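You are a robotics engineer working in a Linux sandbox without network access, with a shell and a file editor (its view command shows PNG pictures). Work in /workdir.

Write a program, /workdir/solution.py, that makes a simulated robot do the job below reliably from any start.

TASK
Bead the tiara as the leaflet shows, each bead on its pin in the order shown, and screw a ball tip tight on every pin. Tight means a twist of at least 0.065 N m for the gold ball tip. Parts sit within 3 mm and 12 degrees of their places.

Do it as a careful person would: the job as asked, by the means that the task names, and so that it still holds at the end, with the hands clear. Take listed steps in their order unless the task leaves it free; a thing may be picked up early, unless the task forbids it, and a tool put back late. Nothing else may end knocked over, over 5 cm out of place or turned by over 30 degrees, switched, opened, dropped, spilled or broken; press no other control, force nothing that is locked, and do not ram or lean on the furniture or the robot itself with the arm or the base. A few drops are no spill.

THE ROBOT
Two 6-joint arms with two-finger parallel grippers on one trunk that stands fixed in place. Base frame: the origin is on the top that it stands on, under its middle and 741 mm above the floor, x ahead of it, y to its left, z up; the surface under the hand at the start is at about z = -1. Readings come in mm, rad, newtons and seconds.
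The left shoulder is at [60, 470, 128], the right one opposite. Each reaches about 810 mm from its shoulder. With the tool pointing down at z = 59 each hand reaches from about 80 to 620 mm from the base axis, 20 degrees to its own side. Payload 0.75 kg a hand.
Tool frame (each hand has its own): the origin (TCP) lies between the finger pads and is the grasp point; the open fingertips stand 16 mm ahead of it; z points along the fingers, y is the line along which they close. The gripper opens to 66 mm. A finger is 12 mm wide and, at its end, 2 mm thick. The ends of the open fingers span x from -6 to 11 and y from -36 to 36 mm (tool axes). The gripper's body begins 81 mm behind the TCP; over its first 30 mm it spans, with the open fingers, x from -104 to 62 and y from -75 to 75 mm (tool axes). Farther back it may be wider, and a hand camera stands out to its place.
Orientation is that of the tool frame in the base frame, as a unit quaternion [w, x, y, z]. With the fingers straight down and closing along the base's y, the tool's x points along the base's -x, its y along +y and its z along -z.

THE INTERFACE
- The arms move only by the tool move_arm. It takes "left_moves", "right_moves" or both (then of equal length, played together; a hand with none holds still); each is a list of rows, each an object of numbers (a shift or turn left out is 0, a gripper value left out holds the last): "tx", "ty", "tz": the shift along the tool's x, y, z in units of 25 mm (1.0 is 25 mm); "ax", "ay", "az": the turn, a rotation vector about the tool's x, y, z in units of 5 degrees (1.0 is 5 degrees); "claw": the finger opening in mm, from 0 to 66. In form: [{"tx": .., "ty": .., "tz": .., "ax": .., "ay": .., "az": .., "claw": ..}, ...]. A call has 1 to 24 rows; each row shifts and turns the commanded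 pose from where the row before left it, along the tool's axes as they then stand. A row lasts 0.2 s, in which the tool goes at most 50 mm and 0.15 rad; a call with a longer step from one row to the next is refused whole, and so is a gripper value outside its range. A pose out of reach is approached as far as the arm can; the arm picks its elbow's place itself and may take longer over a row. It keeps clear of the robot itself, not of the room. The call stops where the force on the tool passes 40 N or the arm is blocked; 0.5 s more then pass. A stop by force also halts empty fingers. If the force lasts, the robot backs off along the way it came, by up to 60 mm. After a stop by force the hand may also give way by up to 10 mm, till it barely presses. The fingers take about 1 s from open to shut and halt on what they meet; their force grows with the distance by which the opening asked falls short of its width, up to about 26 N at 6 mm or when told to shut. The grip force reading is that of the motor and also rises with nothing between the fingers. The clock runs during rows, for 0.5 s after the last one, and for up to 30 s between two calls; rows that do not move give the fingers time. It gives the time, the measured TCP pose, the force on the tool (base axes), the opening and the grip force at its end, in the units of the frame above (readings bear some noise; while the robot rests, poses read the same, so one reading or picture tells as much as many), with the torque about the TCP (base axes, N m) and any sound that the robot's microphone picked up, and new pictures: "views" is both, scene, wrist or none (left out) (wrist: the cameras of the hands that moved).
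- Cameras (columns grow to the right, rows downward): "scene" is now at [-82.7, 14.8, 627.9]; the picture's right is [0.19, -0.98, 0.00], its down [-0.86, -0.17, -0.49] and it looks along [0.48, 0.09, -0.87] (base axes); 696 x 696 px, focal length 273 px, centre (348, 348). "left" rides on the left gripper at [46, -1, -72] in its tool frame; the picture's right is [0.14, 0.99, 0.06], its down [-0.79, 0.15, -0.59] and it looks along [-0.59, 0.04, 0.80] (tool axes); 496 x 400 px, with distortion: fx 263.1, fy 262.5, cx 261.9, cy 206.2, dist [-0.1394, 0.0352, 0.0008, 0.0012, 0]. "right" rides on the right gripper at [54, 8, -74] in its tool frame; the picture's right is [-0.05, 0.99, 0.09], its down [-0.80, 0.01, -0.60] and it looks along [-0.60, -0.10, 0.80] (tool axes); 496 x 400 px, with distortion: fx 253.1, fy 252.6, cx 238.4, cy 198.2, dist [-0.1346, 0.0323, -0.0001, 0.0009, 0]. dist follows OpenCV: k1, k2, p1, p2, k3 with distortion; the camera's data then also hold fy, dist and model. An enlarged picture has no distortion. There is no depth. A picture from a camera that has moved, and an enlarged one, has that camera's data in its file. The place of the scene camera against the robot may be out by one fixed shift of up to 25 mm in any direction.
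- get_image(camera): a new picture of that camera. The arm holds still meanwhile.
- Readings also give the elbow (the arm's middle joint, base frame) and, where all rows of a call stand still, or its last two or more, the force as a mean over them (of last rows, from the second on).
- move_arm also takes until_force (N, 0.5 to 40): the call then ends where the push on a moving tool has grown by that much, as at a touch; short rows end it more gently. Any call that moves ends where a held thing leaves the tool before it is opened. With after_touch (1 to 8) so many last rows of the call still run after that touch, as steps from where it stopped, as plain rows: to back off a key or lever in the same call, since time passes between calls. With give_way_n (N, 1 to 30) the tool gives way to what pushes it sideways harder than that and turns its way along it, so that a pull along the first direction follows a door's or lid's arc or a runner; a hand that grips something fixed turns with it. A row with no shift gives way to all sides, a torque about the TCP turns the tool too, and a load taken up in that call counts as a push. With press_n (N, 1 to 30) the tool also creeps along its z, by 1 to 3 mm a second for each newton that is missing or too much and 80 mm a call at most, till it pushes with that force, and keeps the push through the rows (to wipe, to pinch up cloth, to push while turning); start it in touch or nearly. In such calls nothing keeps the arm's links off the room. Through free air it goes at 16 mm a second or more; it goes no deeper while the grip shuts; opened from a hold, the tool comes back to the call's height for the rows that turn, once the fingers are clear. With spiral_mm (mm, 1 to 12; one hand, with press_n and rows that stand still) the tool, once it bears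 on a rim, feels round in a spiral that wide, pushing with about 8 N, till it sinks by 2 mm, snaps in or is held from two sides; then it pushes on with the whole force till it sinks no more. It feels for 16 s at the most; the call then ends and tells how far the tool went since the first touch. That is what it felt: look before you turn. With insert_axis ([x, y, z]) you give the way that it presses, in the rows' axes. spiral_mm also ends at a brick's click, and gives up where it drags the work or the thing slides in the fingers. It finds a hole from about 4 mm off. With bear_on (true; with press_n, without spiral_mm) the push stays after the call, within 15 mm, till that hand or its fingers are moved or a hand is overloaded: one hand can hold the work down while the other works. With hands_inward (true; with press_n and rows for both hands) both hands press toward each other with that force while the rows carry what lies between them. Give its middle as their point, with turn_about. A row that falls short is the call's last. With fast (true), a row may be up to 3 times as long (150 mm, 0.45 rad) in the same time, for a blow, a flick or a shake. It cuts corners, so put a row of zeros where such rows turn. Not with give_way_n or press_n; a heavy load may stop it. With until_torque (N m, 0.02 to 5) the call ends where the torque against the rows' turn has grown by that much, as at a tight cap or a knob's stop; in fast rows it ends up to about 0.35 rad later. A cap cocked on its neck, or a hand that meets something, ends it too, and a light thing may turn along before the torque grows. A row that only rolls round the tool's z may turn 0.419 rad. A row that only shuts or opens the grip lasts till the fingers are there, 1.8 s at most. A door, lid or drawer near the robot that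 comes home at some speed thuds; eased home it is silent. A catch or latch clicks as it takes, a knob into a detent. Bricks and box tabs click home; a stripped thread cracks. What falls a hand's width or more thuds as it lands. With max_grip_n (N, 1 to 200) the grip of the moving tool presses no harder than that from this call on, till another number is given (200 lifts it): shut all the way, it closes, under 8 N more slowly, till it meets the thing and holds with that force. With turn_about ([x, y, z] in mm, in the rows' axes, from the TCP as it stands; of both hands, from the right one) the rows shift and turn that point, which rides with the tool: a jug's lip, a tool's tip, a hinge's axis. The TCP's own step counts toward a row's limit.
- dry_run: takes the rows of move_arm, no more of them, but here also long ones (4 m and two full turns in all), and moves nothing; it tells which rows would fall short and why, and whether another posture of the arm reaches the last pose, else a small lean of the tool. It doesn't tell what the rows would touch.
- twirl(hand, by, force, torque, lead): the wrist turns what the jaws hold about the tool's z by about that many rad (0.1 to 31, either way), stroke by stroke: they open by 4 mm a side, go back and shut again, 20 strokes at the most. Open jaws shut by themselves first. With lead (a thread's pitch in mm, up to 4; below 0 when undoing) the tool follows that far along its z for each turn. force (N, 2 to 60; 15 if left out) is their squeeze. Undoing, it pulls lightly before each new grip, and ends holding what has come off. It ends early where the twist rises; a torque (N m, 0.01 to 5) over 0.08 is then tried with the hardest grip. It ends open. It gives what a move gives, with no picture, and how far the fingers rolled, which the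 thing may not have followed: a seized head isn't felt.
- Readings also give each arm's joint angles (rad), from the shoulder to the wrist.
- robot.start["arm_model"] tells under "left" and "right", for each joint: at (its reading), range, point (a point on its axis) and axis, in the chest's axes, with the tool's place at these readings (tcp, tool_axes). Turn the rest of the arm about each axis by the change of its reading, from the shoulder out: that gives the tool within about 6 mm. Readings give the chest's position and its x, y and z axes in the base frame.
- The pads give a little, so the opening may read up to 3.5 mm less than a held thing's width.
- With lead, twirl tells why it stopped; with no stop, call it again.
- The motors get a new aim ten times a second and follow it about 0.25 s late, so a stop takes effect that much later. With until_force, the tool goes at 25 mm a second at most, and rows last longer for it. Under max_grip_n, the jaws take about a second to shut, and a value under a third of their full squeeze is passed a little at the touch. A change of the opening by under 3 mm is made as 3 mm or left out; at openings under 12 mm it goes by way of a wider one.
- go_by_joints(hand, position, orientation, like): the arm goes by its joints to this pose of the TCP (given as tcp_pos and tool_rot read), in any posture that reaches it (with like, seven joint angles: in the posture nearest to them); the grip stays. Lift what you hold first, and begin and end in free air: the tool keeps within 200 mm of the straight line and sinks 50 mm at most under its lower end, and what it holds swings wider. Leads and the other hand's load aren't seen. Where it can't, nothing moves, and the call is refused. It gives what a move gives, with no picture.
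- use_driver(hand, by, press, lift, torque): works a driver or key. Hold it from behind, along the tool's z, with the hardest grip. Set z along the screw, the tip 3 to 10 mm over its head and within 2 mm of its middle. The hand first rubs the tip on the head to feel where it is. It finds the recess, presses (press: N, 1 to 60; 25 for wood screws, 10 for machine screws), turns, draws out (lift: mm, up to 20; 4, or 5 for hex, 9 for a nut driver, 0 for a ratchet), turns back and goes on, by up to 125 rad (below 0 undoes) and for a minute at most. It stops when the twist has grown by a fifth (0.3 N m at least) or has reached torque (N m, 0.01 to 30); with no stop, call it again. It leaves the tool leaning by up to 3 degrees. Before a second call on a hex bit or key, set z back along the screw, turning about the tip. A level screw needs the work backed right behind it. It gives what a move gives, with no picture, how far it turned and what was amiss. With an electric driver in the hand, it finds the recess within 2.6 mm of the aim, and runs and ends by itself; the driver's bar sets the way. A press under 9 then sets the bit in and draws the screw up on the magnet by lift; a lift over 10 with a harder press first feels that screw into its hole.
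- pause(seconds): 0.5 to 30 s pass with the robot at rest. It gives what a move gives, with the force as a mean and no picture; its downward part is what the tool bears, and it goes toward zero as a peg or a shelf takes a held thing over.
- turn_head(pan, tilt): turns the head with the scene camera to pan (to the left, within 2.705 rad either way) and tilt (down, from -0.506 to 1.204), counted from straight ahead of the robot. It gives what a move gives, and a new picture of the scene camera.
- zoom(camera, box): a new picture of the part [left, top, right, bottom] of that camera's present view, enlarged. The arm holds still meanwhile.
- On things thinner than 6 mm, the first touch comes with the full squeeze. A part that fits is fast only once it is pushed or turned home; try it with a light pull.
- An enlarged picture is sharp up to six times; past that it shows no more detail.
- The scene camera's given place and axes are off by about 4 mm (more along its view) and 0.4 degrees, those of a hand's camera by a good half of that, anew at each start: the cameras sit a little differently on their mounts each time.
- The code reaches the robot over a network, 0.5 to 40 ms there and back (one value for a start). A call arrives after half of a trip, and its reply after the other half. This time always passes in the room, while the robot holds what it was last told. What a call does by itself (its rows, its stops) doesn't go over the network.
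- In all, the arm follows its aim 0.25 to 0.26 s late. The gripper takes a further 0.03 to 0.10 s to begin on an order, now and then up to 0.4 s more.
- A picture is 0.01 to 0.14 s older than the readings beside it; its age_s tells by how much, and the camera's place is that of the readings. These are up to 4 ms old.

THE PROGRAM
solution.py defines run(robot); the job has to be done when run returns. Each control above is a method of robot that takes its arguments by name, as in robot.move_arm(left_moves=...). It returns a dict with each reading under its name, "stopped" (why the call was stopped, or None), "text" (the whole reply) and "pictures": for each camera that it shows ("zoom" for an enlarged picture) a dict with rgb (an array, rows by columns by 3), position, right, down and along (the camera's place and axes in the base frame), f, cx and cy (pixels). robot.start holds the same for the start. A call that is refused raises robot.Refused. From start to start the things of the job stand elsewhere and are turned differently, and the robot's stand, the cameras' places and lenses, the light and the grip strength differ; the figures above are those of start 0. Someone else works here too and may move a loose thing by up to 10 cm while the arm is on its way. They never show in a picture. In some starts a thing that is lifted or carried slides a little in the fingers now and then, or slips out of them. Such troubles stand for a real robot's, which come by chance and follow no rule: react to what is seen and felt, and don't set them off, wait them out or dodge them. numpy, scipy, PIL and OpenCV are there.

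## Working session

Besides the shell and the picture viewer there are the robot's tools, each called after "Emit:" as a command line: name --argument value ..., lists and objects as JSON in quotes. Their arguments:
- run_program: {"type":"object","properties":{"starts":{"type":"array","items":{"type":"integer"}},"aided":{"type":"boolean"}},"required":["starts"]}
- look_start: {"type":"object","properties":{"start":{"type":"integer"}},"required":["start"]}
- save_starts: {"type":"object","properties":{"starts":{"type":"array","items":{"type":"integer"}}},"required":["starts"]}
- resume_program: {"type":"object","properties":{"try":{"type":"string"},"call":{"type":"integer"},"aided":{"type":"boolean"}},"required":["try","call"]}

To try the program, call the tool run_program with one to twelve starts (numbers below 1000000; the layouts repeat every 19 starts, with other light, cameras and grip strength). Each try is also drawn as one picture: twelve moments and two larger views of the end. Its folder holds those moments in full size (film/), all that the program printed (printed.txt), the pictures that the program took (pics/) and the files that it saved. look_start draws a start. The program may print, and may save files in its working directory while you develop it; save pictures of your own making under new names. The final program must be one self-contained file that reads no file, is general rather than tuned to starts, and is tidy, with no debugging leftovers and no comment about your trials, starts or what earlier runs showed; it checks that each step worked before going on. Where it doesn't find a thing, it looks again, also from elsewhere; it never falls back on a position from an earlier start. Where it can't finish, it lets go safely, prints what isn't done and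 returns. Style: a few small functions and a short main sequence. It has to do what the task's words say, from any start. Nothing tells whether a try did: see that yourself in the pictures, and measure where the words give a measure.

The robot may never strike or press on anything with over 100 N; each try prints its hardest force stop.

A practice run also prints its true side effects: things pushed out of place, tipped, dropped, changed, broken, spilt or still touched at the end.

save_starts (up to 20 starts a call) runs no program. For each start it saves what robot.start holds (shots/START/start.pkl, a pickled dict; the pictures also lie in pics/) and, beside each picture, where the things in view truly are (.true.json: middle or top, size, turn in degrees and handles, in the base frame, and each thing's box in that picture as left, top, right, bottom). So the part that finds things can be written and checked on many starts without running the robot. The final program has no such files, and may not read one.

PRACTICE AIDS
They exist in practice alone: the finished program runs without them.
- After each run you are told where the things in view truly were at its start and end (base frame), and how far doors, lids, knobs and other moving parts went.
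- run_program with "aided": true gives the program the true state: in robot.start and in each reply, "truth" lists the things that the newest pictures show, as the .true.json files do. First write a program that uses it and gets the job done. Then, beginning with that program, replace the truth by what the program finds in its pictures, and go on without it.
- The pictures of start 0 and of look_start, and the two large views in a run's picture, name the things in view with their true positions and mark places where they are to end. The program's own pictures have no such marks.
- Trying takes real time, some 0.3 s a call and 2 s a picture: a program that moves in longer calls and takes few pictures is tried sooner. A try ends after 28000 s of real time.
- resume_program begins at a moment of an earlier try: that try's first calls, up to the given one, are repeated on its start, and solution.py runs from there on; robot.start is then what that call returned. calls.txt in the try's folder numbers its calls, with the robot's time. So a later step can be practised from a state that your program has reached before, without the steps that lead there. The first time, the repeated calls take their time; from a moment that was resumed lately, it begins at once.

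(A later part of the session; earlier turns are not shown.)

```bash
cd /workdir; ls; cat b.sh; wc -l src/*.py
```

```text
aim.pkl
aim.py
aim0.pkl
aim1.pkl
al.py
b.sh
cal.py
col.py
data.py
dbg.py
dev.py
e3.py
e4.py
e4head.py
e5.py
ed.py
en.py
eye.py
lg.sh
log.py
mont.py
old
pe.py
pics
pt.py
pv.py
pz.py
rd.py
res.sh
rp.py
rp2.pkl
rp2.py
runs
s1.txt
s2.txt
shots
sim.py
sim2.py
sim3.py
solution.py
src
st.py
start0
sv.py
t1.py
t2.py
truths.txt
tw.py
ty.py
wb.py
wb0.pkl
wb1.pkl
wb2.py
wb3.py
wb4.py
wb5.py
wb6.py
wb7.py
wb8.py
wbr0.pkl
wbr1.pkl
wbv0.pkl
wbv1.pkl
wbw0.pkl
wbw1.pkl
wtrue.pkl
#!/bin/bash
cd /workdir; cat src/*.py "$@" > solution.py; python3 -c "exec(compile(open('solution.py').read(),'solution.py','exec'))" && wc -l solution.py
   94 src/a_geom.py
  134 src/b_view.py
  259 src/c_things.py
  179 src/d_arm.py
  128 src/e_bench.py
  196 src/f_cell.py
  208 src/g_pick.py
  246 src/h_mount.py
   67 src/i_main.py
 1511 total
```

```bash
cd /workdir; cat src/h_mount.py src/i_main.py
```

```text
# ---------------------------------------------------------------- threading and screwing

TWIST = 0.085  # N m
RECOIL = 0.4  # rad that a hand may swing back after a stop on twist; a last plain turn makes up for it
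STANDOFF = 19
POOR_SIGHT = (-90, -25, 25, 90), (45, 0, 0, 12)  # tilts of the tool, and the cost of the view that each gives of a pin


def follow_tiara(cell, view):
    """Bring the tiara's pose up to date by a close view; tells whether enough of it is seen."""
    tiara, scale = cell.tiara, view.px_per_mm(cell.tiara.pose.p + UP * 30)
    now = Pose([*tiara.pose.p[:2], cell.bench.board.p[2]], turn(UP * rotvec(tiara.pose.R)[2]))
    pose, share = best(view.fit(tiara, start, scale * np.array([2, 1.5, 1, 0.7, 0.6]), [3, 3, 1.2, 0.002, 0.002, 0.03])
                       for start in (now, view.align(tiara, now, 8)))
    if share > 0.3:
        tiara.pose = pose
    return share > 0.3


def top_in(view, cell, arm, pin, reach):
    """Where the uppermost part on a pin shows, within a reach of its place; None if it is not there."""
    kind, seat = pin.stack[-1], cell.tiara.seat(pin, len(pin.stack) - 1)
    pose, share = best(kind.fit(view, start, [3, 3, 0.1], 0.01) for start in (Pose(seat), view.align(kind, Pose(seat), reach)))
    coloured = kind.colour_shows(view, view.project(pose.p), view.px_per_mm(seat), arm.grey, expected=True)
    if coloured and share > (0.3 if kind.is_bead else 0.38) or kind.glares(view, pose) and share > 0.4:
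        return pose.p


def follow_bead(cell, arm, pin, view):
    """Bring the tiara's pose up to date by the last bead on a pin."""
    bead = top_in(view, cell, arm, pin, 11) if pin.stack else None
    if bead is None:
        raise Setback(f"the {pin.name} pin is not where it was")
    cell.tiara.pull(pin, bead)


def follow_thread(cell, pin, view):
    """Bring the tiara's pose up to date by the thread of a pin; tells whether that is seen."""
    tiara, thread = cell.tiara, Thread(cell.tiara.size)
    start = view.align(thread, Pose(tiara.end(pin)), 2.5)
    pose, share = view.fit(thread, start, view.px_per_mm(start.p) * np.array([0.7, 0.5, 0.4]), [1, 1] + [0.001] * 4)
    seen = share > 0.3 and view.sample(view.hidden, view.project(pose(thread.solid))).mean() <= 60
    if seen:
        tiara.pull(pin, pose.p)
    return seen


def strokes(cell, arm, pin, seat, kind):
    """Each clear screwing stroke round a pin, as its cost, the tool's axes at its start and its angle; best first."""
    ways = cell.bench.stances(arm, Pose(seat), 0, SCREW_GRIP - UP * (THREAD_RUN - pin.sunk), span(kind), pin, STANDOFF + 3)
    ways = sorted(((arm.chain.inverse(pose)[5] * arm.chain.sense, cost, pose) for cost, pose in ways), key=first)
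    return sorted(((0.2 * max(cost for _, cost, _ in ways[i:j + 1]) - min(end[0] - start[0], 4.5) + 0.01 * (j - i), start[2].R, end[0] - start[0])
                   for i, start in enumerate(ways) for j, end in enumerate(ways)
                   if j > i + 1 and end[0] - start[0] < (j - i + 0.5) * np.radians(15)), key=first)


def mounting(cell, arm, pin, held, slip=0):
    """The axes with which a tool can put a held part on a pin, and the angle that it is free to roll from there; or None."""
    kind, tilt = held.kind, tilt_of(held.pose.axis) + slip
    seat = cell.tiara.seat(pin, len(pin.stack), kind)
    if held.crosswise or not kind.is_bead and abs(tilt) > 5:
        return None
    if not kind.is_bead:
        return next(((R, arc) for _, R, arc in strokes(cell, arm, pin, seat, kind)), None)
    rise = cell.tiara.end(pin)[2] + kind.height / 2 + STANDOFF - seat[2]
    return next(((pose.R, 0) for _, pose in cell.bench.stances(arm, Pose(seat), tilt, held.pose.p, span(kind), pin, rise)), None)


def plan(cell, part, pin):
    """Arm, pose and opening for taking a part, and whether it can then go straight to its pin; roomy grips come first."""
    kind, spots, upright = part.kind, cell.bench.clearings(cell.arms, part), part.pose.axis[2] > 0.9
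    for slack, leeway in ((9, 0), (5, 0), (5, 3), (5, 8)):
        grips = list(holds(cell, part, range(-90, 91, 6) if kind.is_bead else range(-138, 139, 6), slack, leeway))
        grips += [] if upright else sorted(crosswise_holds(cell, part, slack, leeway), key=first)[:6]
        ways = [(cost + LEANS[lean], lean, grip) for cost, *grip in grips for lean in LEANS]
        if upright or kind.is_long:
            ways += [(cost + np.interp(tilt_of(Held(part, grip[1]).pose.axis), *POOR_SIGHT), "pin", grip) for cost, *grip in grips]
        for _, end, (arm, pose, opening) in sorted(ways, key=first):
            held = Held(part, pose)
            onward = all(mounting(cell, arm, pin, held, slip) for slip in (0, -3, 3)) if end == "pin" else placing(cell, arm, held, end, spots)
            if onward and cell.can_go(arm, pose.moved(UP * HOVER)):
                return arm, pose, opening, end == "pin"
    raise Setback(f"no hand can take the {kind.name}")


def fetch(cell, kind, pin):
    """Get a part into a hand that can put it on a pin, setting it upright or handing it over on the way if need be."""
    part = locate(cell, kind, cell.tiara.pose(pin.foot * [1, 8, 0]))
    for _ in range(7):
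        arm, pose, opening, direct = plan(cell, part, pin)
        try:
            taken = take(cell, arm, part, pose, opening)
        except Setback:
            cell.bench.shunned.append(pose)
            raise
        if taken and direct:
            return arm
        if taken:
            set_down(cell, arm)
            part = locate(cell, kind, cell.bench.loose[-1].pose.p)
    raise Setback(f"the {kind.name} cannot be brought to the {pin.name} pin")


def engagement(cell, arm, pin):
    """How far a pin's end has gone into the held part."""
    return cell.tiara.end(pin)[2] + arm.held.kind.height / 2 - arm.tool(arm.held.pose.p)[2]


def take_aim(cell, arm, pin):
    """Hover over a pin and see just where its end and the held part are; gives the angle that the hand is free to roll."""
    tiara, held, kind = cell.tiara, arm.held, arm.held.kind
    for _ in range(4):
        (R, arc), axis, end = mounting(cell, arm, pin, held) or (None, None), held.pose.axis, tiara.end(pin)
        if R is None:
            raise Setback(f"the {kind.name} is held badly for the {pin.name} pin")
        cell.go(arm, Pose(end + UP * (kind.height / 2 + STANDOFF) - R @ held.pose.p, R))
        view = arm.look(end + UP * 4, 45 if kind.is_bead else 24)
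        follow_held(arm, view)
        if not (kind.is_bead and follow_tiara(cell, view)):
            follow_bead(cell, arm, pin, view)
        if (kind.is_bead or follow_thread(cell, pin, view)) and angle(axis, held.pose.axis) < 0.12 and length(tiara.end(pin) - end) < 5:
            return arc
    raise Setback(f"the end of the {pin.name} pin is not seen well")


def enter(cell, arm, pin, nudge):
    """Lower the held part onto the end of a pin; gives the tool's pose for the moment they meet."""
    held = arm.held
    R = turn(np.cross(arm.tool.R @ held.pose.axis, UP)) @ arm.tool.R
    meeting = Pose(cell.tiara.end(pin) + UP * held.kind.height / 2 + nudge * unit(np.cross(R[:, 1], UP)) - R @ held.pose.p, R)
    for _ in range(3):
        for height in (10, 5.5, 3.5, 2):
            arm.glide(meeting.moved(UP * height))
        if length((arm.tool.p - meeting.p)[:2]) < 1.7:
            break
    arm.glide(meeting.moved(UP * -5.5), touching=True)
    return meeting


def slide_home(cell, arm, pin, meeting):
    """Lower a bead down its pin as far as it goes freely; tells whether the pin is well inside it."""
    kind = arm.held.kind
    way = cell.tiara.end(pin)[2] + kind.height / 2 - cell.tiara.seat(pin, len(pin.stack), kind)[2] - 1.5
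    for asked, further in ((5.5, 10), (10, 16), (16, way)):
        if asked < way and engagement(cell, arm, pin) > asked - 3.5:
            arm.glide(meeting.moved(UP * -min(further, way)), touching=True)
    return engagement(cell, arm, pin) > 8


def sight_gap(cell, arm, pin):
    """How far apart the middles of the held ball tip and of the bead under it look, in mm."""
    view, seat = arm.look(cell.tiara.end(pin), 24), cell.tiara.seat(pin, len(pin.stack) - 1)
    follow_held(arm, view)
    tip = arm.tool(arm.held.pose.p)
    lift = tip - cell.tiara.seat(pin, len(pin.stack), arm.held.kind)
    pose, _ = best(pin.stack[-1].fit(view, Pose(start), [2] * 3, 0.02) for start in (seat, seat + lift))
    return length(view.project(tip) - view.project(pose.p)) / view.px_per_mm(tip)


def start_thread(cell, arm, pin, arc):
    """Give a ball tip its first turn and a light pull; let it go if it stays on, else turn it back. Tells which it was."""
    stroke, _ = arm.roll(min(arc, 1.3), until_torque=TWIST)
    down, gap = arm.tool, sight_gap(cell, arm, pin)
    arm.glide(down.moved(UP * 6 - 1.2 * down.R[:, 0]))
    stays_on = sight_gap(cell, arm, pin) < gap + 1.9
    arm.glide(down, touching=True)
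    if stays_on:
        arm.grip(span(arm.held.kind))
    arm.roll(-stroke)
    return stays_on


def mount(cell, arm, pin):
    """Put the held part on a pin and let it go."""
    kind = arm.held.kind
    for nudge in (0, 0, -1.2, 1.2):
        arc = take_aim(cell, arm, pin)
        meeting = enter(cell, arm, pin, nudge)
        if slide_home(cell, arm, pin, meeting) if kind.is_bead else start_thread(cell, arm, pin, arc):
            arm.grip(span(kind))
            arm.held = None
            pin.stack.append(kind)
            return
        arm.rise(engagement(cell, arm, pin) + 8)
    raise Setback(f"the {kind.name} does not go onto the {pin.name} pin")


def sight_top(cell, arm, pin):
    return top_in(arm.look(cell.tiara.seat(pin, len(pin.stack) - 1), 22), cell, arm, pin, 7)


def is_on(cell, pin):
    """Whether the uppermost part that is thought to be on a pin is seen there from one of two sides."""
    seat = cell.tiara.seat(pin, len(pin.stack) - 1)
    return any(sight_top(cell, arm, pin) is not None for arm in circle(cell, seat, pin, 2))


def straddle(cell, arm, pin, R):
    """Centre the open fingers on the ball tip of a pin."""
    tiara, place = cell.tiara, len(pin.stack) - 1
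    seen = sight_top(cell, arm, pin)
    if seen is None:
        raise Setback(f"the ball tip is not seen on the {pin.name} pin")
    tiara.pull(pin, seen)
    goal = Pose(tiara.seat(pin, place) - R @ SCREW_GRIP, R)
    for _ in range(3):
        if length((goal.p - arm.tool.p) @ R / [1.0, 1.5, 1.8]) > 1 or angle(R[:, 0], arm.tool.R[:, 0]) > 0.1:
            arm.glide(goal)


def tighten(cell, pin):
    """Screw the ball tip of a pin down, stroke by stroke, till it has withstood the twist twice."""
    kind, seat = pin.stack[-1], cell.tiara.seat(pin, len(pin.stack) - 1)
    ways = [(cost + length(arm.tool.p - seat), arm, R, arc) for arm in cell.arms for cost, R, arc in strokes(cell, arm, pin, seat, kind)[:1]]
    if not ways:
        raise Setback(f"no hand can turn the ball tip of the {pin.name} pin")
    (_, arm, R, arc), stops = min(ways, key=first), 0
    if length(arm.tool.p - seat) > 18:
        cell.go(arm, Pose(seat + UP * HOVER - R @ SCREW_GRIP, R), span(kind))
        straddle(cell, arm, pin, R)
    for _ in range(4 + int(8 * np.pi / arc)):
        straddle(cell, arm, pin, R)
        arm.grip(0)
        if arm.opening < 2 * kind.radius - 5:
            raise Setback(f"no ball tip is felt on the {pin.name} pin")
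        stroke, stopped = arm.roll(arc, until_torque=TWIST)
        gripped, stops = abs(arm.opening - 2 * kind.radius + 1) < 2.5, (stops + 1) * stopped
        if stops > 1 and stroke < 0.8 and gripped:
            arm.roll(RECOIL)
            arm.grip(span(kind))
            return
        arm.grip(span(kind))
        arm.roll(-stroke)
        pin.sunk = min(pin.sunk + PITCH * stroke / (2 * np.pi), THREAD_RUN)
    raise Setback(f"the ball tip of the {pin.name} pin does not get tight")


def withdraw(cell, arm):
    """Lift a hand straight up till it is clear of the floor and of any pin under it."""
    at = arm.tool.p
    tops = [end[2] + 30 for end in map(cell.tiara.end, cell.tiara.pins) if length((end - at)[:2]) < 25]
    height = max([cell.bench.floor(at)[2] + 35, *tops]) - at[2]
    if height > 3:
        arm.rise(height)


# ---------------------------------------------------------------- the job

STEPS = [("centre", "purple bead"), ("left outer", "blue bead"), ("left inner", "red bead"), ("right inner", "red bead"), ("right outer", "blue bead"),
         ("right inner", "white bead"), ("centre", "white bead"), ("left inner", "white bead"), ("centre", "red bead"), ("centre", "blue bead"),
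         ("left inner", "ball tip"), ("right inner", "ball tip"), ("right outer", "ball tip"), ("left outer", "ball tip"), ("centre", "ball tip")]


def let_go(cell):
    """Get both hands empty and clear of the work."""
    for arm in cell.arms:
        if arm.held and arm.opening < 2 * arm.held.kind.radius - 5:
            arm.held = None
        if not arm.held and arm.opening < 20:
            arm.grip(23)
        withdraw(cell, arm)
        if arm.held:
            set_down(cell, arm)
    cell.park(cell.arms)


def finish(cell, pin):
    """Check the bead just put on a pin, or tighten its ball tip; then lift the hand clear."""
    arm = min(cell.arms, key=lambda arm: length(arm.tool.p - cell.tiara.end(pin)))
    if not pin.stack[-1].is_bead:
        tighten(cell, pin)
    elif sight_top(cell, arm, pin) is None:
        raise Setback(f"the {pin.stack[-1].name} is not seen on the {pin.name} pin")
    for arm in cell.arms:
        withdraw(cell, arm)


def do_step(cell, pin, kind):
    """Put a part on a pin for good; after a setback, look afresh and try again."""
    below, offered, cell.bench.shunned = list(pin.stack), False, []
    for attempt in range(8):
        try:
            if attempt:
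                let_go(cell)
                pin.stack = below + [kind] * offered
                cell.survey()
            if not (offered and is_on(cell, pin)):
                pin.stack, pin.sunk = list(below), 0.0
                arm, offered = fetch(cell, kind, pin), True
                mount(cell, arm, pin)
            return finish(cell, pin)
        except (Setback, cell.robot.Refused) as setback:
            print(f"{kind.name} for the {pin.name} pin: {setback}")
    raise Setback("it was tried too often")


def run(robot):
    cell, left = Cell(robot), list(STEPS)
    try:
        cell.get_ready()
        while left:
            name, kind = left[0]
            do_step(cell, next(pin for pin in cell.tiara.pins if pin.name == name), cell.kinds[kind])
            left.pop(0)
    except (Setback, robot.Refused) as setback:
        print(f"Stopped: {setback}")
    try:
        let_go(cell)
    except (Setback, robot.Refused) as setback:
        print(f"The hands are not put away: {setback}")
    print("Not done: " + ", ".join(f"{kind} on the {name} pin" for name, kind in left) if left else "The tiara is finished.")
```

```bash
cd /workdir; cat src/a_geom.py src/b_view.py src/d_arm.py
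```

```text
"""Bead the tiara as its leaflet shows and screw a ball tip tight on every pin."""
from itertools import product

import cv2
import numpy as np
from scipy.optimize import least_squares
from scipy.spatial.transform import Rotation

UP = np.array([0.0, 0.0, 1.0])


class Setback(Exception):
    """A step did not work out."""


def first(option):
    """Sort key of options that begin with their cost."""
    return option[0]


def best(fits):
    """The one of some (pose, share) fits with the greatest share."""
    return max(fits, key=lambda fit: fit[1])


# ---------------------------------------------------------------- geometry (mm, rad)

def turn(vector):
    return cv2.Rodrigues(np.asarray(vector, float))[0]


def rotvec(R):
    return Rotation.from_matrix(R).as_rotvec()


def length(v):
    return np.linalg.norm(v, axis=-1)


def unit(v):
    return np.asarray(v, float) / (length(v)[..., None] + 1e-12)


def angle(a, b):
    return np.arctan2(length(np.cross(a, b)), np.dot(a, b))


def level(degrees):
    """Horizontal direction at an angle from x."""
    return np.array([np.cos(np.radians(degrees)), np.sin(np.radians(degrees)), 0.0])


def standing(axis):
    """Axes whose z is the given direction and whose y is level."""
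    return turn(UP * np.arctan2(axis[1], axis[0])) @ turn([0, angle(axis, UP), 0])


def pointing_down(yaw, tilt=0.0):
    """Tool axes, fingers down (degrees); a tilt above 0 lifts the camera's side."""
    return turn(UP * np.radians(yaw)) @ np.diag([-1.0, 1.0, -1.0]) @ turn([0, np.radians(tilt), 0])


def lathe(profile, sides=32):
    """Corners of a solid of revolution about z, from its (radius, height) pairs."""
    a = np.arange(sides) * 2 * np.pi / sides
    return np.vstack([np.c_[r * np.cos(a), r * np.sin(a), np.full(sides, z)] for r, z in profile])


def block(*spans, spacing=1e3):
    """Points that fill a box."""
    return np.array(list(product(*[np.linspace(a, b, 2 + int(abs(b - a) / spacing)) for a, b in spans])))


class Pose:
    """Place and axes of a rigid thing."""

    def __init__(self, p, R=np.eye(3)):
        self.p, self.R = np.array(p, float), R

    def __call__(self, points):
        return np.asarray(points, float) @ self.R.T + self.p

    def __mul__(self, other):
        return Pose(self(other.p), self.R @ other.R)

    def inverse(self):
        return Pose(-self.R.T @ self.p, self.R.T)

    def moved(self, shift, twist=(0, 0, 0)):
        return Pose(self.p + shift, turn(twist) @ self.R)

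    @property
    def axis(self):
        return self.R[:, 2]


# ---------------------------------------------------------------- pictures

def contrast(jump, tint):
    """How well a jump in log colour suits an edge; tint weighs red, green, blue and any change."""
    tint = np.asarray(tint, np.float32)
    return (jump * tint[..., :3]).sum(-1) + tint[..., 3] * length(jump)


def hue(colours):
    """Red and blue against green, of a list of log colours."""
    return np.median(colours[:, ::2] - colours[:, 1:2], axis=0)


def camera_of(picture):
    return Pose(picture["position"], turn(rotvec(np.array([picture[k] for k in ("right", "down", "along")]).T)))


def enlarge(robot, name, lens, camera, point, radius):
    """A view of what lies within a radius of a point, from a camera with the given lens and pose."""
    x, y, depth = camera.inverse()(point)
    at, (k1, k2) = np.array([x, y]) / depth, lens.get("dist", (0, 0))[:2]
    size, spread = np.array(lens["rgb"].shape[1::-1]), min(at @ at, 2.0)
    half = size / 2 / np.clip(size[1] / 2 * depth / (lens["f"] * radius), 1.02, 6)
    middle = np.clip(at * (1 + k1 * spread + k2 * spread ** 2) * lens["f"] + [lens["cx"], lens["cy"]], half, size - half)
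    return View(robot.zoom(camera=name, box=np.r_[middle - half, middle + half].tolist())["pictures"]["zoom"], camera)


class View:
    """A picture without distortion, and the pose of its camera."""

    def __init__(self, picture, camera):
        self.camera, self.f, self.centre = camera, picture["f"], np.array([picture["cx"], picture["cy"]]) - 0.5
        self.log = cv2.GaussianBlur(np.log(picture["rgb"].astype(np.float32) + 15), (0, 0), 0.8)
        self.hidden = np.zeros(self.log.shape[:2], np.uint8)

    def project(self, points):
        c = (points - self.camera.p) @ self.camera.R
        return c[..., :2] / np.maximum(c[..., 2:], 1.0) * self.f + self.centre

    def at_height(self, pixel, z):
        ray = self.camera.R @ np.r_[(pixel - self.centre) / self.f, 1.0]
        return self.camera.p + ray * (z - self.camera.p[2]) / min(ray[2], -1e-3)

    def px_per_mm(self, point):
        return self.f / max((point - self.camera.p) @ self.camera.axis, 1.0)

    def sample(self, image, pixels):
        flat = pixels.astype(np.float32).reshape(len(pixels), -1, 2)
        out = cv2.remap(image, flat[..., 0], flat[..., 1], cv2.INTER_LINEAR, borderMode=cv2.BORDER_REPLICATE)
        return out.reshape(pixels.shape[:-1] + image.shape[2:])

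    def shows(self, pixels, margin=2):
        return ((pixels > margin) & (pixels < np.array(self.hidden.shape[::-1]) - 1 - margin)).all(-1)

    def cover(self, mask, solid):
        pixels = self.project(solid[(solid - self.camera.p) @ self.camera.axis > 10])
        if len(pixels) > 2:
            cv2.fillConvexPoly(mask, cv2.convexHull(np.round(np.clip(pixels, -30000, 30000) * 8).astype(np.int32)), 255, shift=3)

    def hide(self, solids):
        """Mark convex solids as blocking the sight."""
        mask = np.zeros_like(self.hidden)
        for solid in solids:
            self.cover(mask, solid)
        self.hidden |= cv2.dilate(mask, np.ones((5, 5), np.uint8))

    def outline(self, solids, tint, covers=()):
        """Points on the free silhouette of convex solids, each with its outward normal in the picture and its tint."""
        mask, points, normals = self.hidden.copy(), [], []
        for solid in [*solids, *covers]:
            self.cover(mask, solid)
        for solid in solids:
            pixels = self.project(solid)
            ring = cv2.convexHull(pixels.astype(np.float32), returnPoints=False)[:, 0]
            ring = np.r_[ring, ring[0]]
            sides = np.diff(pixels[ring], axis=0)
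            run = np.r_[0, np.cumsum(length(sides))]
            count = int(np.clip(run[-1] / 4, 12, 160))
            at = (np.arange(count) + 0.5) * run[-1] / count
            points.append(np.array([np.interp(at, run, solid[ring, k]) for k in range(3)]).T)
            normals.append(unit(sides[np.searchsorted(run, at) - 1][:, ::-1] * [1, -1]))
        points, normals = np.vstack(points), np.vstack(normals)
        pixels = self.project(points)
        free = self.shows(pixels) & (self.sample(mask, pixels + 2.5 * normals) == 0)
        return points[free], normals[free], np.tile(tint, (free.sum(), 1))

    def edges(self, pixels, normals, tints, reach):
        """For each outline point the offset of the best edge along its normal, and that edge's strength."""
        steps = np.arange(-np.ceil(reach) - 2, np.ceil(reach) + 2.5, 0.5)
        colours = self.sample(self.log, pixels[:, None] + normals[:, None] * steps[:, None])
        strength, steps = np.maximum(contrast(colours[:, :-4] - colours[:, 4:], tints[:, None]), 0), steps[2:-2]
        peak = (strength[:, 1:-1] >= strength[:, :-2]) & (strength[:, 1:-1] >= strength[:, 2:])
        liking = np.sqrt(strength[:, 1:-1]) * peak * np.exp(-0.5 * (steps[1:-1] / reach) ** 2)
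        top, each = liking.argmax(1) + 1, np.arange(len(pixels))
        a, b, c = (strength[each, top + k] for k in (-1, 0, 1))
        return steps[top] + 0.25 * np.clip((a - c) / (a - 2 * b + c - 1e-6), -1, 1), b * (liking.max(1) > 0)

    def fit(self, thing, pose, reaches, doubt):
        """Move a thing's pose till its outline lies on edges; also tells the share of it that does.

        reaches are search widths in px; doubt is how far the pose may be out along and about its own axes.
        """
        axes = np.kron(np.eye(2), pose.R)
        total, stiffness, share = np.zeros(6), axes / np.square(doubt) @ axes.T, 0.0
        for reach in reaches:
            points, normals, tints = thing.outline(self, pose)
            if len(points) < 10:
                return pose, 0.0
            miss, strength = self.edges(self.project(points), normals, tints, reach)
            c = self.camera.inverse()(points)
            slope = np.c_[normals, -(normals * c[:, :2]).sum(1) / c[:, 2]] * (self.f / c[:, 2:]) @ self.camera.R.T
            J, step = np.c_[slope, np.cross(points - pose.p, slope)], np.zeros(6)
            trust = strength ** 2 / (strength ** 2 + 0.05 ** 2)
            for width in (reach, reach / 2, reach / 3):
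                weight = trust / (1 + ((miss - J @ step) / width) ** 2) ** 2 / (2 + reach) ** 2
                step = np.linalg.solve(J.T @ (J * weight[:, None]) + stiffness, J.T @ (weight * miss) - stiffness @ total)
            pose, total = pose.moved(step[:3], step[3:]), total + step
            share = np.mean(trust * np.exp(-0.5 * ((miss - J @ step) / (0.45 * reach)) ** 2))
        return pose, share

    def align(self, thing, pose, reach, plane=np.eye(3)[:2]):
        """Shift a thing's pose in a plane, by up to reach mm, to where its outline matches best."""
        points, normals, tints = thing.outline(self, pose)
        if len(points) < 10:
            return pose
        scale, thin = self.px_per_mm(pose.p), slice(None, None, len(points) // 200 + 1)
        stride = max(1.0, reach * scale / 35)
        smooth, span = cv2.GaussianBlur(self.log, (0, 0), 0.6 * stride), np.arange(-reach, reach, stride / scale)
        shifts = np.array(list(product(span, span))) @ plane
        at, across = self.project(points[thin, None] + shifts), normals[thin, None] * stride
        jump = self.sample(smooth, at - across) - self.sample(smooth, at + across)
        return pose.moved(shifts[(np.tanh(contrast(jump, tints[thin, None]) / 0.25) * self.shows(at)).sum(0).argmax()])


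# ---------------------------------------------------------------- the arms

SIX = [0, 1, 3, 4, 5, 6]  # which of the seven readings belong to real joints
PARK = {"left": (170, 390, 170), "right": (192, -445, 170)}
WAYPOINTS = np.array([(230, 200, 170), (130, 200, 170), (200, 280, 70)])


def from_pole(points):
    """The distance of points from the pole that carries the head."""
    return np.hypot(points[:, 0] + 0.13 * points[:, 2], points[:, 1]) - 42


class Chain:
    """Kinematics of one arm whose joints read short by the given offsets."""

    def __init__(self, start, side, offsets=0.0):
        model, chest = start["arm_model"][side], UP * start["chest position"][2]
        self.at, self.limits = np.array(model["at"])[SIX] - offsets, np.array(model["range"])[SIX]
        self.points, self.axes = np.array(model["point"])[SIX] + chest, unit(np.array(model["axis"])[SIX])
        self.tool = Pose(model["tcp"] + chest, turn(rotvec(np.array(model["tool_axes"]).T)))
        self.shoulder, self.sense = self.points[1], np.sign(self.axes[5] @ self.tool.axis)

    def forward(self, q):
        """The tool's pose and its Jacobian."""
        R, shift, axes, points = np.eye(3), np.zeros(3), [], []
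        for axis, point, change in zip(self.axes, self.points, q - self.at):
            axes.append(R @ axis)
            points.append(R @ point + shift)
            R = R @ turn(axis * change)
            shift = points[-1] - R @ point
        tool, axes = Pose(shift, R) * self.tool, np.array(axes)
        return tool, np.vstack([np.cross(axes, tool.p - np.array(points)).T, axes.T])

    def pose(self, q):
        return self.forward(q)[0]

    def elbow(self, q):
        swing, lean = (turn(axis * change) for axis, change in zip(self.axes[:2], q - self.at))
        return self.shoulder + swing @ lean @ (self.points[2] - self.shoulder)

    def inverse(self, goal, spare=0.0):
        """Joint angles for a pose of the tool, or None where it is not reached with so many rad to spare."""
        wrist, home = goal.p - goal.axis * length(self.tool.p - self.points[4]) - self.shoulder, self.points[4] - self.shoulder
        if not 200 < length(wrist) < 600:
            return None
        swing = (np.arctan2(wrist[1], wrist[0]) - np.arctan2(home[1], home[0])) * self.axes[0, 2]
        q = np.array([self.at[0] + swing, 0.2, 1.4, 0.0, 1.5, 0.0])
        between = self.pose(q).R.T @ goal.R
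        q[5] = np.arctan2(between[1, 0] - between[0, 1], between[0, 0] + between[1, 1]) * self.sense
        for _ in range(25):
            tool, J = self.forward(q)
            step = np.linalg.solve(J, np.r_[goal.p - tool.p, rotvec(goal.R @ tool.R.T)])
            q += step * min(1, 0.4 / (abs(step).max() + 1e-12))
            if abs(step).max() < 1e-4:
                q[5] = (q[5] + np.pi) % (2 * np.pi) - np.pi
                room = min(*q - self.limits[:, 0], *self.limits[:, 1] - q, q[2] - 0.48, 1.73 - abs(q[3]), q[4] - 0.27)
                forearm = np.linspace(self.elbow(q), self.shoulder + wrist, 20)
                return q if room > 0.05 + spare and from_pole(forearm).min() > 28 else None
        return None


class Arm:
    """One arm with its hand and camera; it moves along joint paths and allows for the joints' friction."""

    def __init__(self, robot, side):
        self.robot, self.side, self.lens = robot, side, robot.start["pictures"][side]
        self.nominal = self.chain = Chain(robot.start, side)
        self.read(robot.start)
        self.aim, self.eye, self.eye_share = self.q, self.tool.inverse() * camera_of(self.lens), 0.6
        self.held, self.grey, outward = None, np.zeros(2), [1, 1 if side == "left" else -1, 1]
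        self.park, *self.waypoints = (self.nominal.inverse(Pose(point, pointing_down(0))) for point in [PARK[side], *WAYPOINTS * outward])

    @property
    def tool(self):
        return self.chain.pose(self.q)

    def cloud(self, opening, laden=False):
        """Points on the hand in the tool's axes, and the margin that each needs."""
        fingers, across = Fingers(opening), np.linspace(0, 1, 3)[:, None, None]
        sections = np.array([fingers.cut(z) for z in range(15, -40, -5)])
        sections = (sections[:, :2].reshape(-1, 3) * across + sections[:, 2:].reshape(-1, 3) * (1 - across)).reshape(-1, 3)
        points = np.vstack([*fingers.both(sections), *fingers.both(block((-24, 32), (4, 28), (-36, -62), spacing=20)),
                            block((-24, 27), (-76, 76), (-64, -100), spacing=20), block((-104, -45), (-25, 25), (-86, -145), spacing=26),
                            self.eye(block((-14, 14), (-14, 14), (-28, 2), spacing=16)), block((-36, 36), (-36, 36), (-115, -235), spacing=40)])
        if laden and self.held:
            points = np.vstack([points, self.held.pose(self.held.kind.solid[::4])])
        return points, 0.5 + 0.07 * np.maximum(15 - points[:, 2], 0)

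    def raised(self, q, rise):
        """Joint angles with the hand higher by that much: straight up, or else swung up at the shoulder."""
        tool, J = self.chain.forward(q)
        above = self.chain.inverse(tool.moved(UP * rise))
        if above is not None and abs(above - q).max() < 1.2:
            return above
        return q + np.eye(6)[1] * rise * np.sign(J[2, 1]) / max(abs(J[2, 1]), 250)

    def read(self, reply):
        """Take the joint angles that agree best with all readings of a reply."""
        q = np.array(reply[self.side + "_joint angles"])[SIX]
        tool, J = self.nominal.forward(q)
        axes = Rotation.from_quat(np.roll(reply[self.side + "_tool_rot"], -1)).as_matrix()
        weight = 1 / np.repeat([0.15, 0.001], 3)
        miss = np.r_[reply[self.side + "_tcp_pos"] - tool.p, rotvec(axes @ tool.R.T)] * weight
        self.q = q + np.linalg.lstsq(np.vstack([J * weight[:, None], np.eye(6) / 0.0006]), np.r_[miss, np.zeros(6)], rcond=None)[0]
        self.opening, self.reply = reply[self.side + "_gripper_width"], reply

    def slack(self, q):
        """By how much the command has to lead each joint: its sag and its friction."""
        reach = length((self.nominal.pose(q).p - self.nominal.shoulder)[:2])
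        return np.array([0, 15 - 0.062 * reach, 0, 0, 0, 0]) / 1e3, np.array([1.2, 2.5 + 0.023 * reach, 6.5, 3.5, 2.5, 2]) / 1e3

    def rows(self, a, b, speed):
        """Rows of move_arm that take the command from joint angles a to b."""
        for count in range(1, 200):
            poses = [self.nominal.pose(q) for q in np.linspace(a, b, count + 1)]
            steps = [before.inverse() * after for before, after in zip(poses, poses[1:])]
            steps = np.array([np.r_[step.p / 25, np.degrees(rotvec(step.R)) / 5] for step in steps])
            if length(steps[:, :3]).max() * 25 < speed * 0.2 and length(steps[:, 3:]).max() < 1.6:
                break
        return [dict(zip(("tx", "ty", "tz", "ax", "ay", "az"), step.tolist())) for step in steps]

    def play(self, rows, **options):
        """Run rows; tells whether a twist that was asked for ended them."""
        for i in range(0, len(rows), 24):
            self.read(self.robot.move_arm(**{self.side + "_moves": rows[i:i + 24]}, **options))
            if self.reply["stopped"]:
                self.aim = self.q
                if "torque grew" not in self.reply["stopped"]:
                    raise Setback(f"the {self.side} arm was {self.reply['stopped']}")
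                return True
        return False

    def follow(self, path, speed=200, opening=None, touching=False):
        """Move through a list of joint angles; the fingers go to the given opening meanwhile."""
        before = last = self.q
        lag, rows = self.aim - self.q, []
        for goal in path:
            sag, friction = self.slack(goal)
            way = np.where(abs(goal - last) > 8e-4, np.sign(goal - last), 0)
            lag = np.where(way != 0, sag + way * friction, lag)
            for aim, pace in [(last + lag, 200)] * (speed < 100) + [(goal + lag, speed)]:
                rows, self.aim = rows + self.rows(self.aim, aim, pace), aim
            before, last = last, goal
        if opening is not None:
            rows[0]["claw"] = float(opening)
        self.play(rows + [{}])
        if not touching:
            likely = np.where((self.q - before) * way > 0.003, lag, np.clip(self.aim - self.q, sag - friction, sag + friction))
            self.aim = self.aim + (self.q + likely - self.aim) * (0.5 if speed < 100 else 0.9)

    def glide(self, goal, speed=50, **options):
        """Move the tool straight to a pose nearby."""
        now = self.tool
        twist, count = rotvec(goal.R @ now.R.T), 1 + int(length(goal.p - now.p) / 40)
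        path = [self.chain.inverse(now.moved((goal.p - now.p) * t, twist * t)) for t in np.arange(1, count + 1) / count]
        if any(q is None or abs(q[5] - self.q[5]) > np.pi for q in path):
            raise Setback(f"a pose is out of the {self.side} arm's reach")
        self.follow(path, speed, **options)

    def rise(self, height):
        self.glide(self.tool.moved(UP * height))

    def roll(self, by, **options):
        """Turn the hand about the tool's z; tells how far it got and whether the twist stopped it."""
        count, before = 1 + int(abs(by) / 0.28), self.q[5]
        self.aim = self.aim + np.eye(6)[5] * by * self.chain.sense
        stopped = self.play([{"az": float(np.degrees(by / count) / 5)}] * count, **options)
        return (self.q[5] - before) * self.chain.sense, stopped

    def grip(self, opening):
        self.play([{"claw": float(opening)}])

    def look(self, point, radius):
        """A view of what lies round a point, with the fingers marked as hiding."""
        view = enlarge(self.robot, self.side, self.lens, self.tool * self.eye, point, radius)
        view.hide(self.tool(solid) for solid in Fingers(self.opening).solids())
        return view
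```

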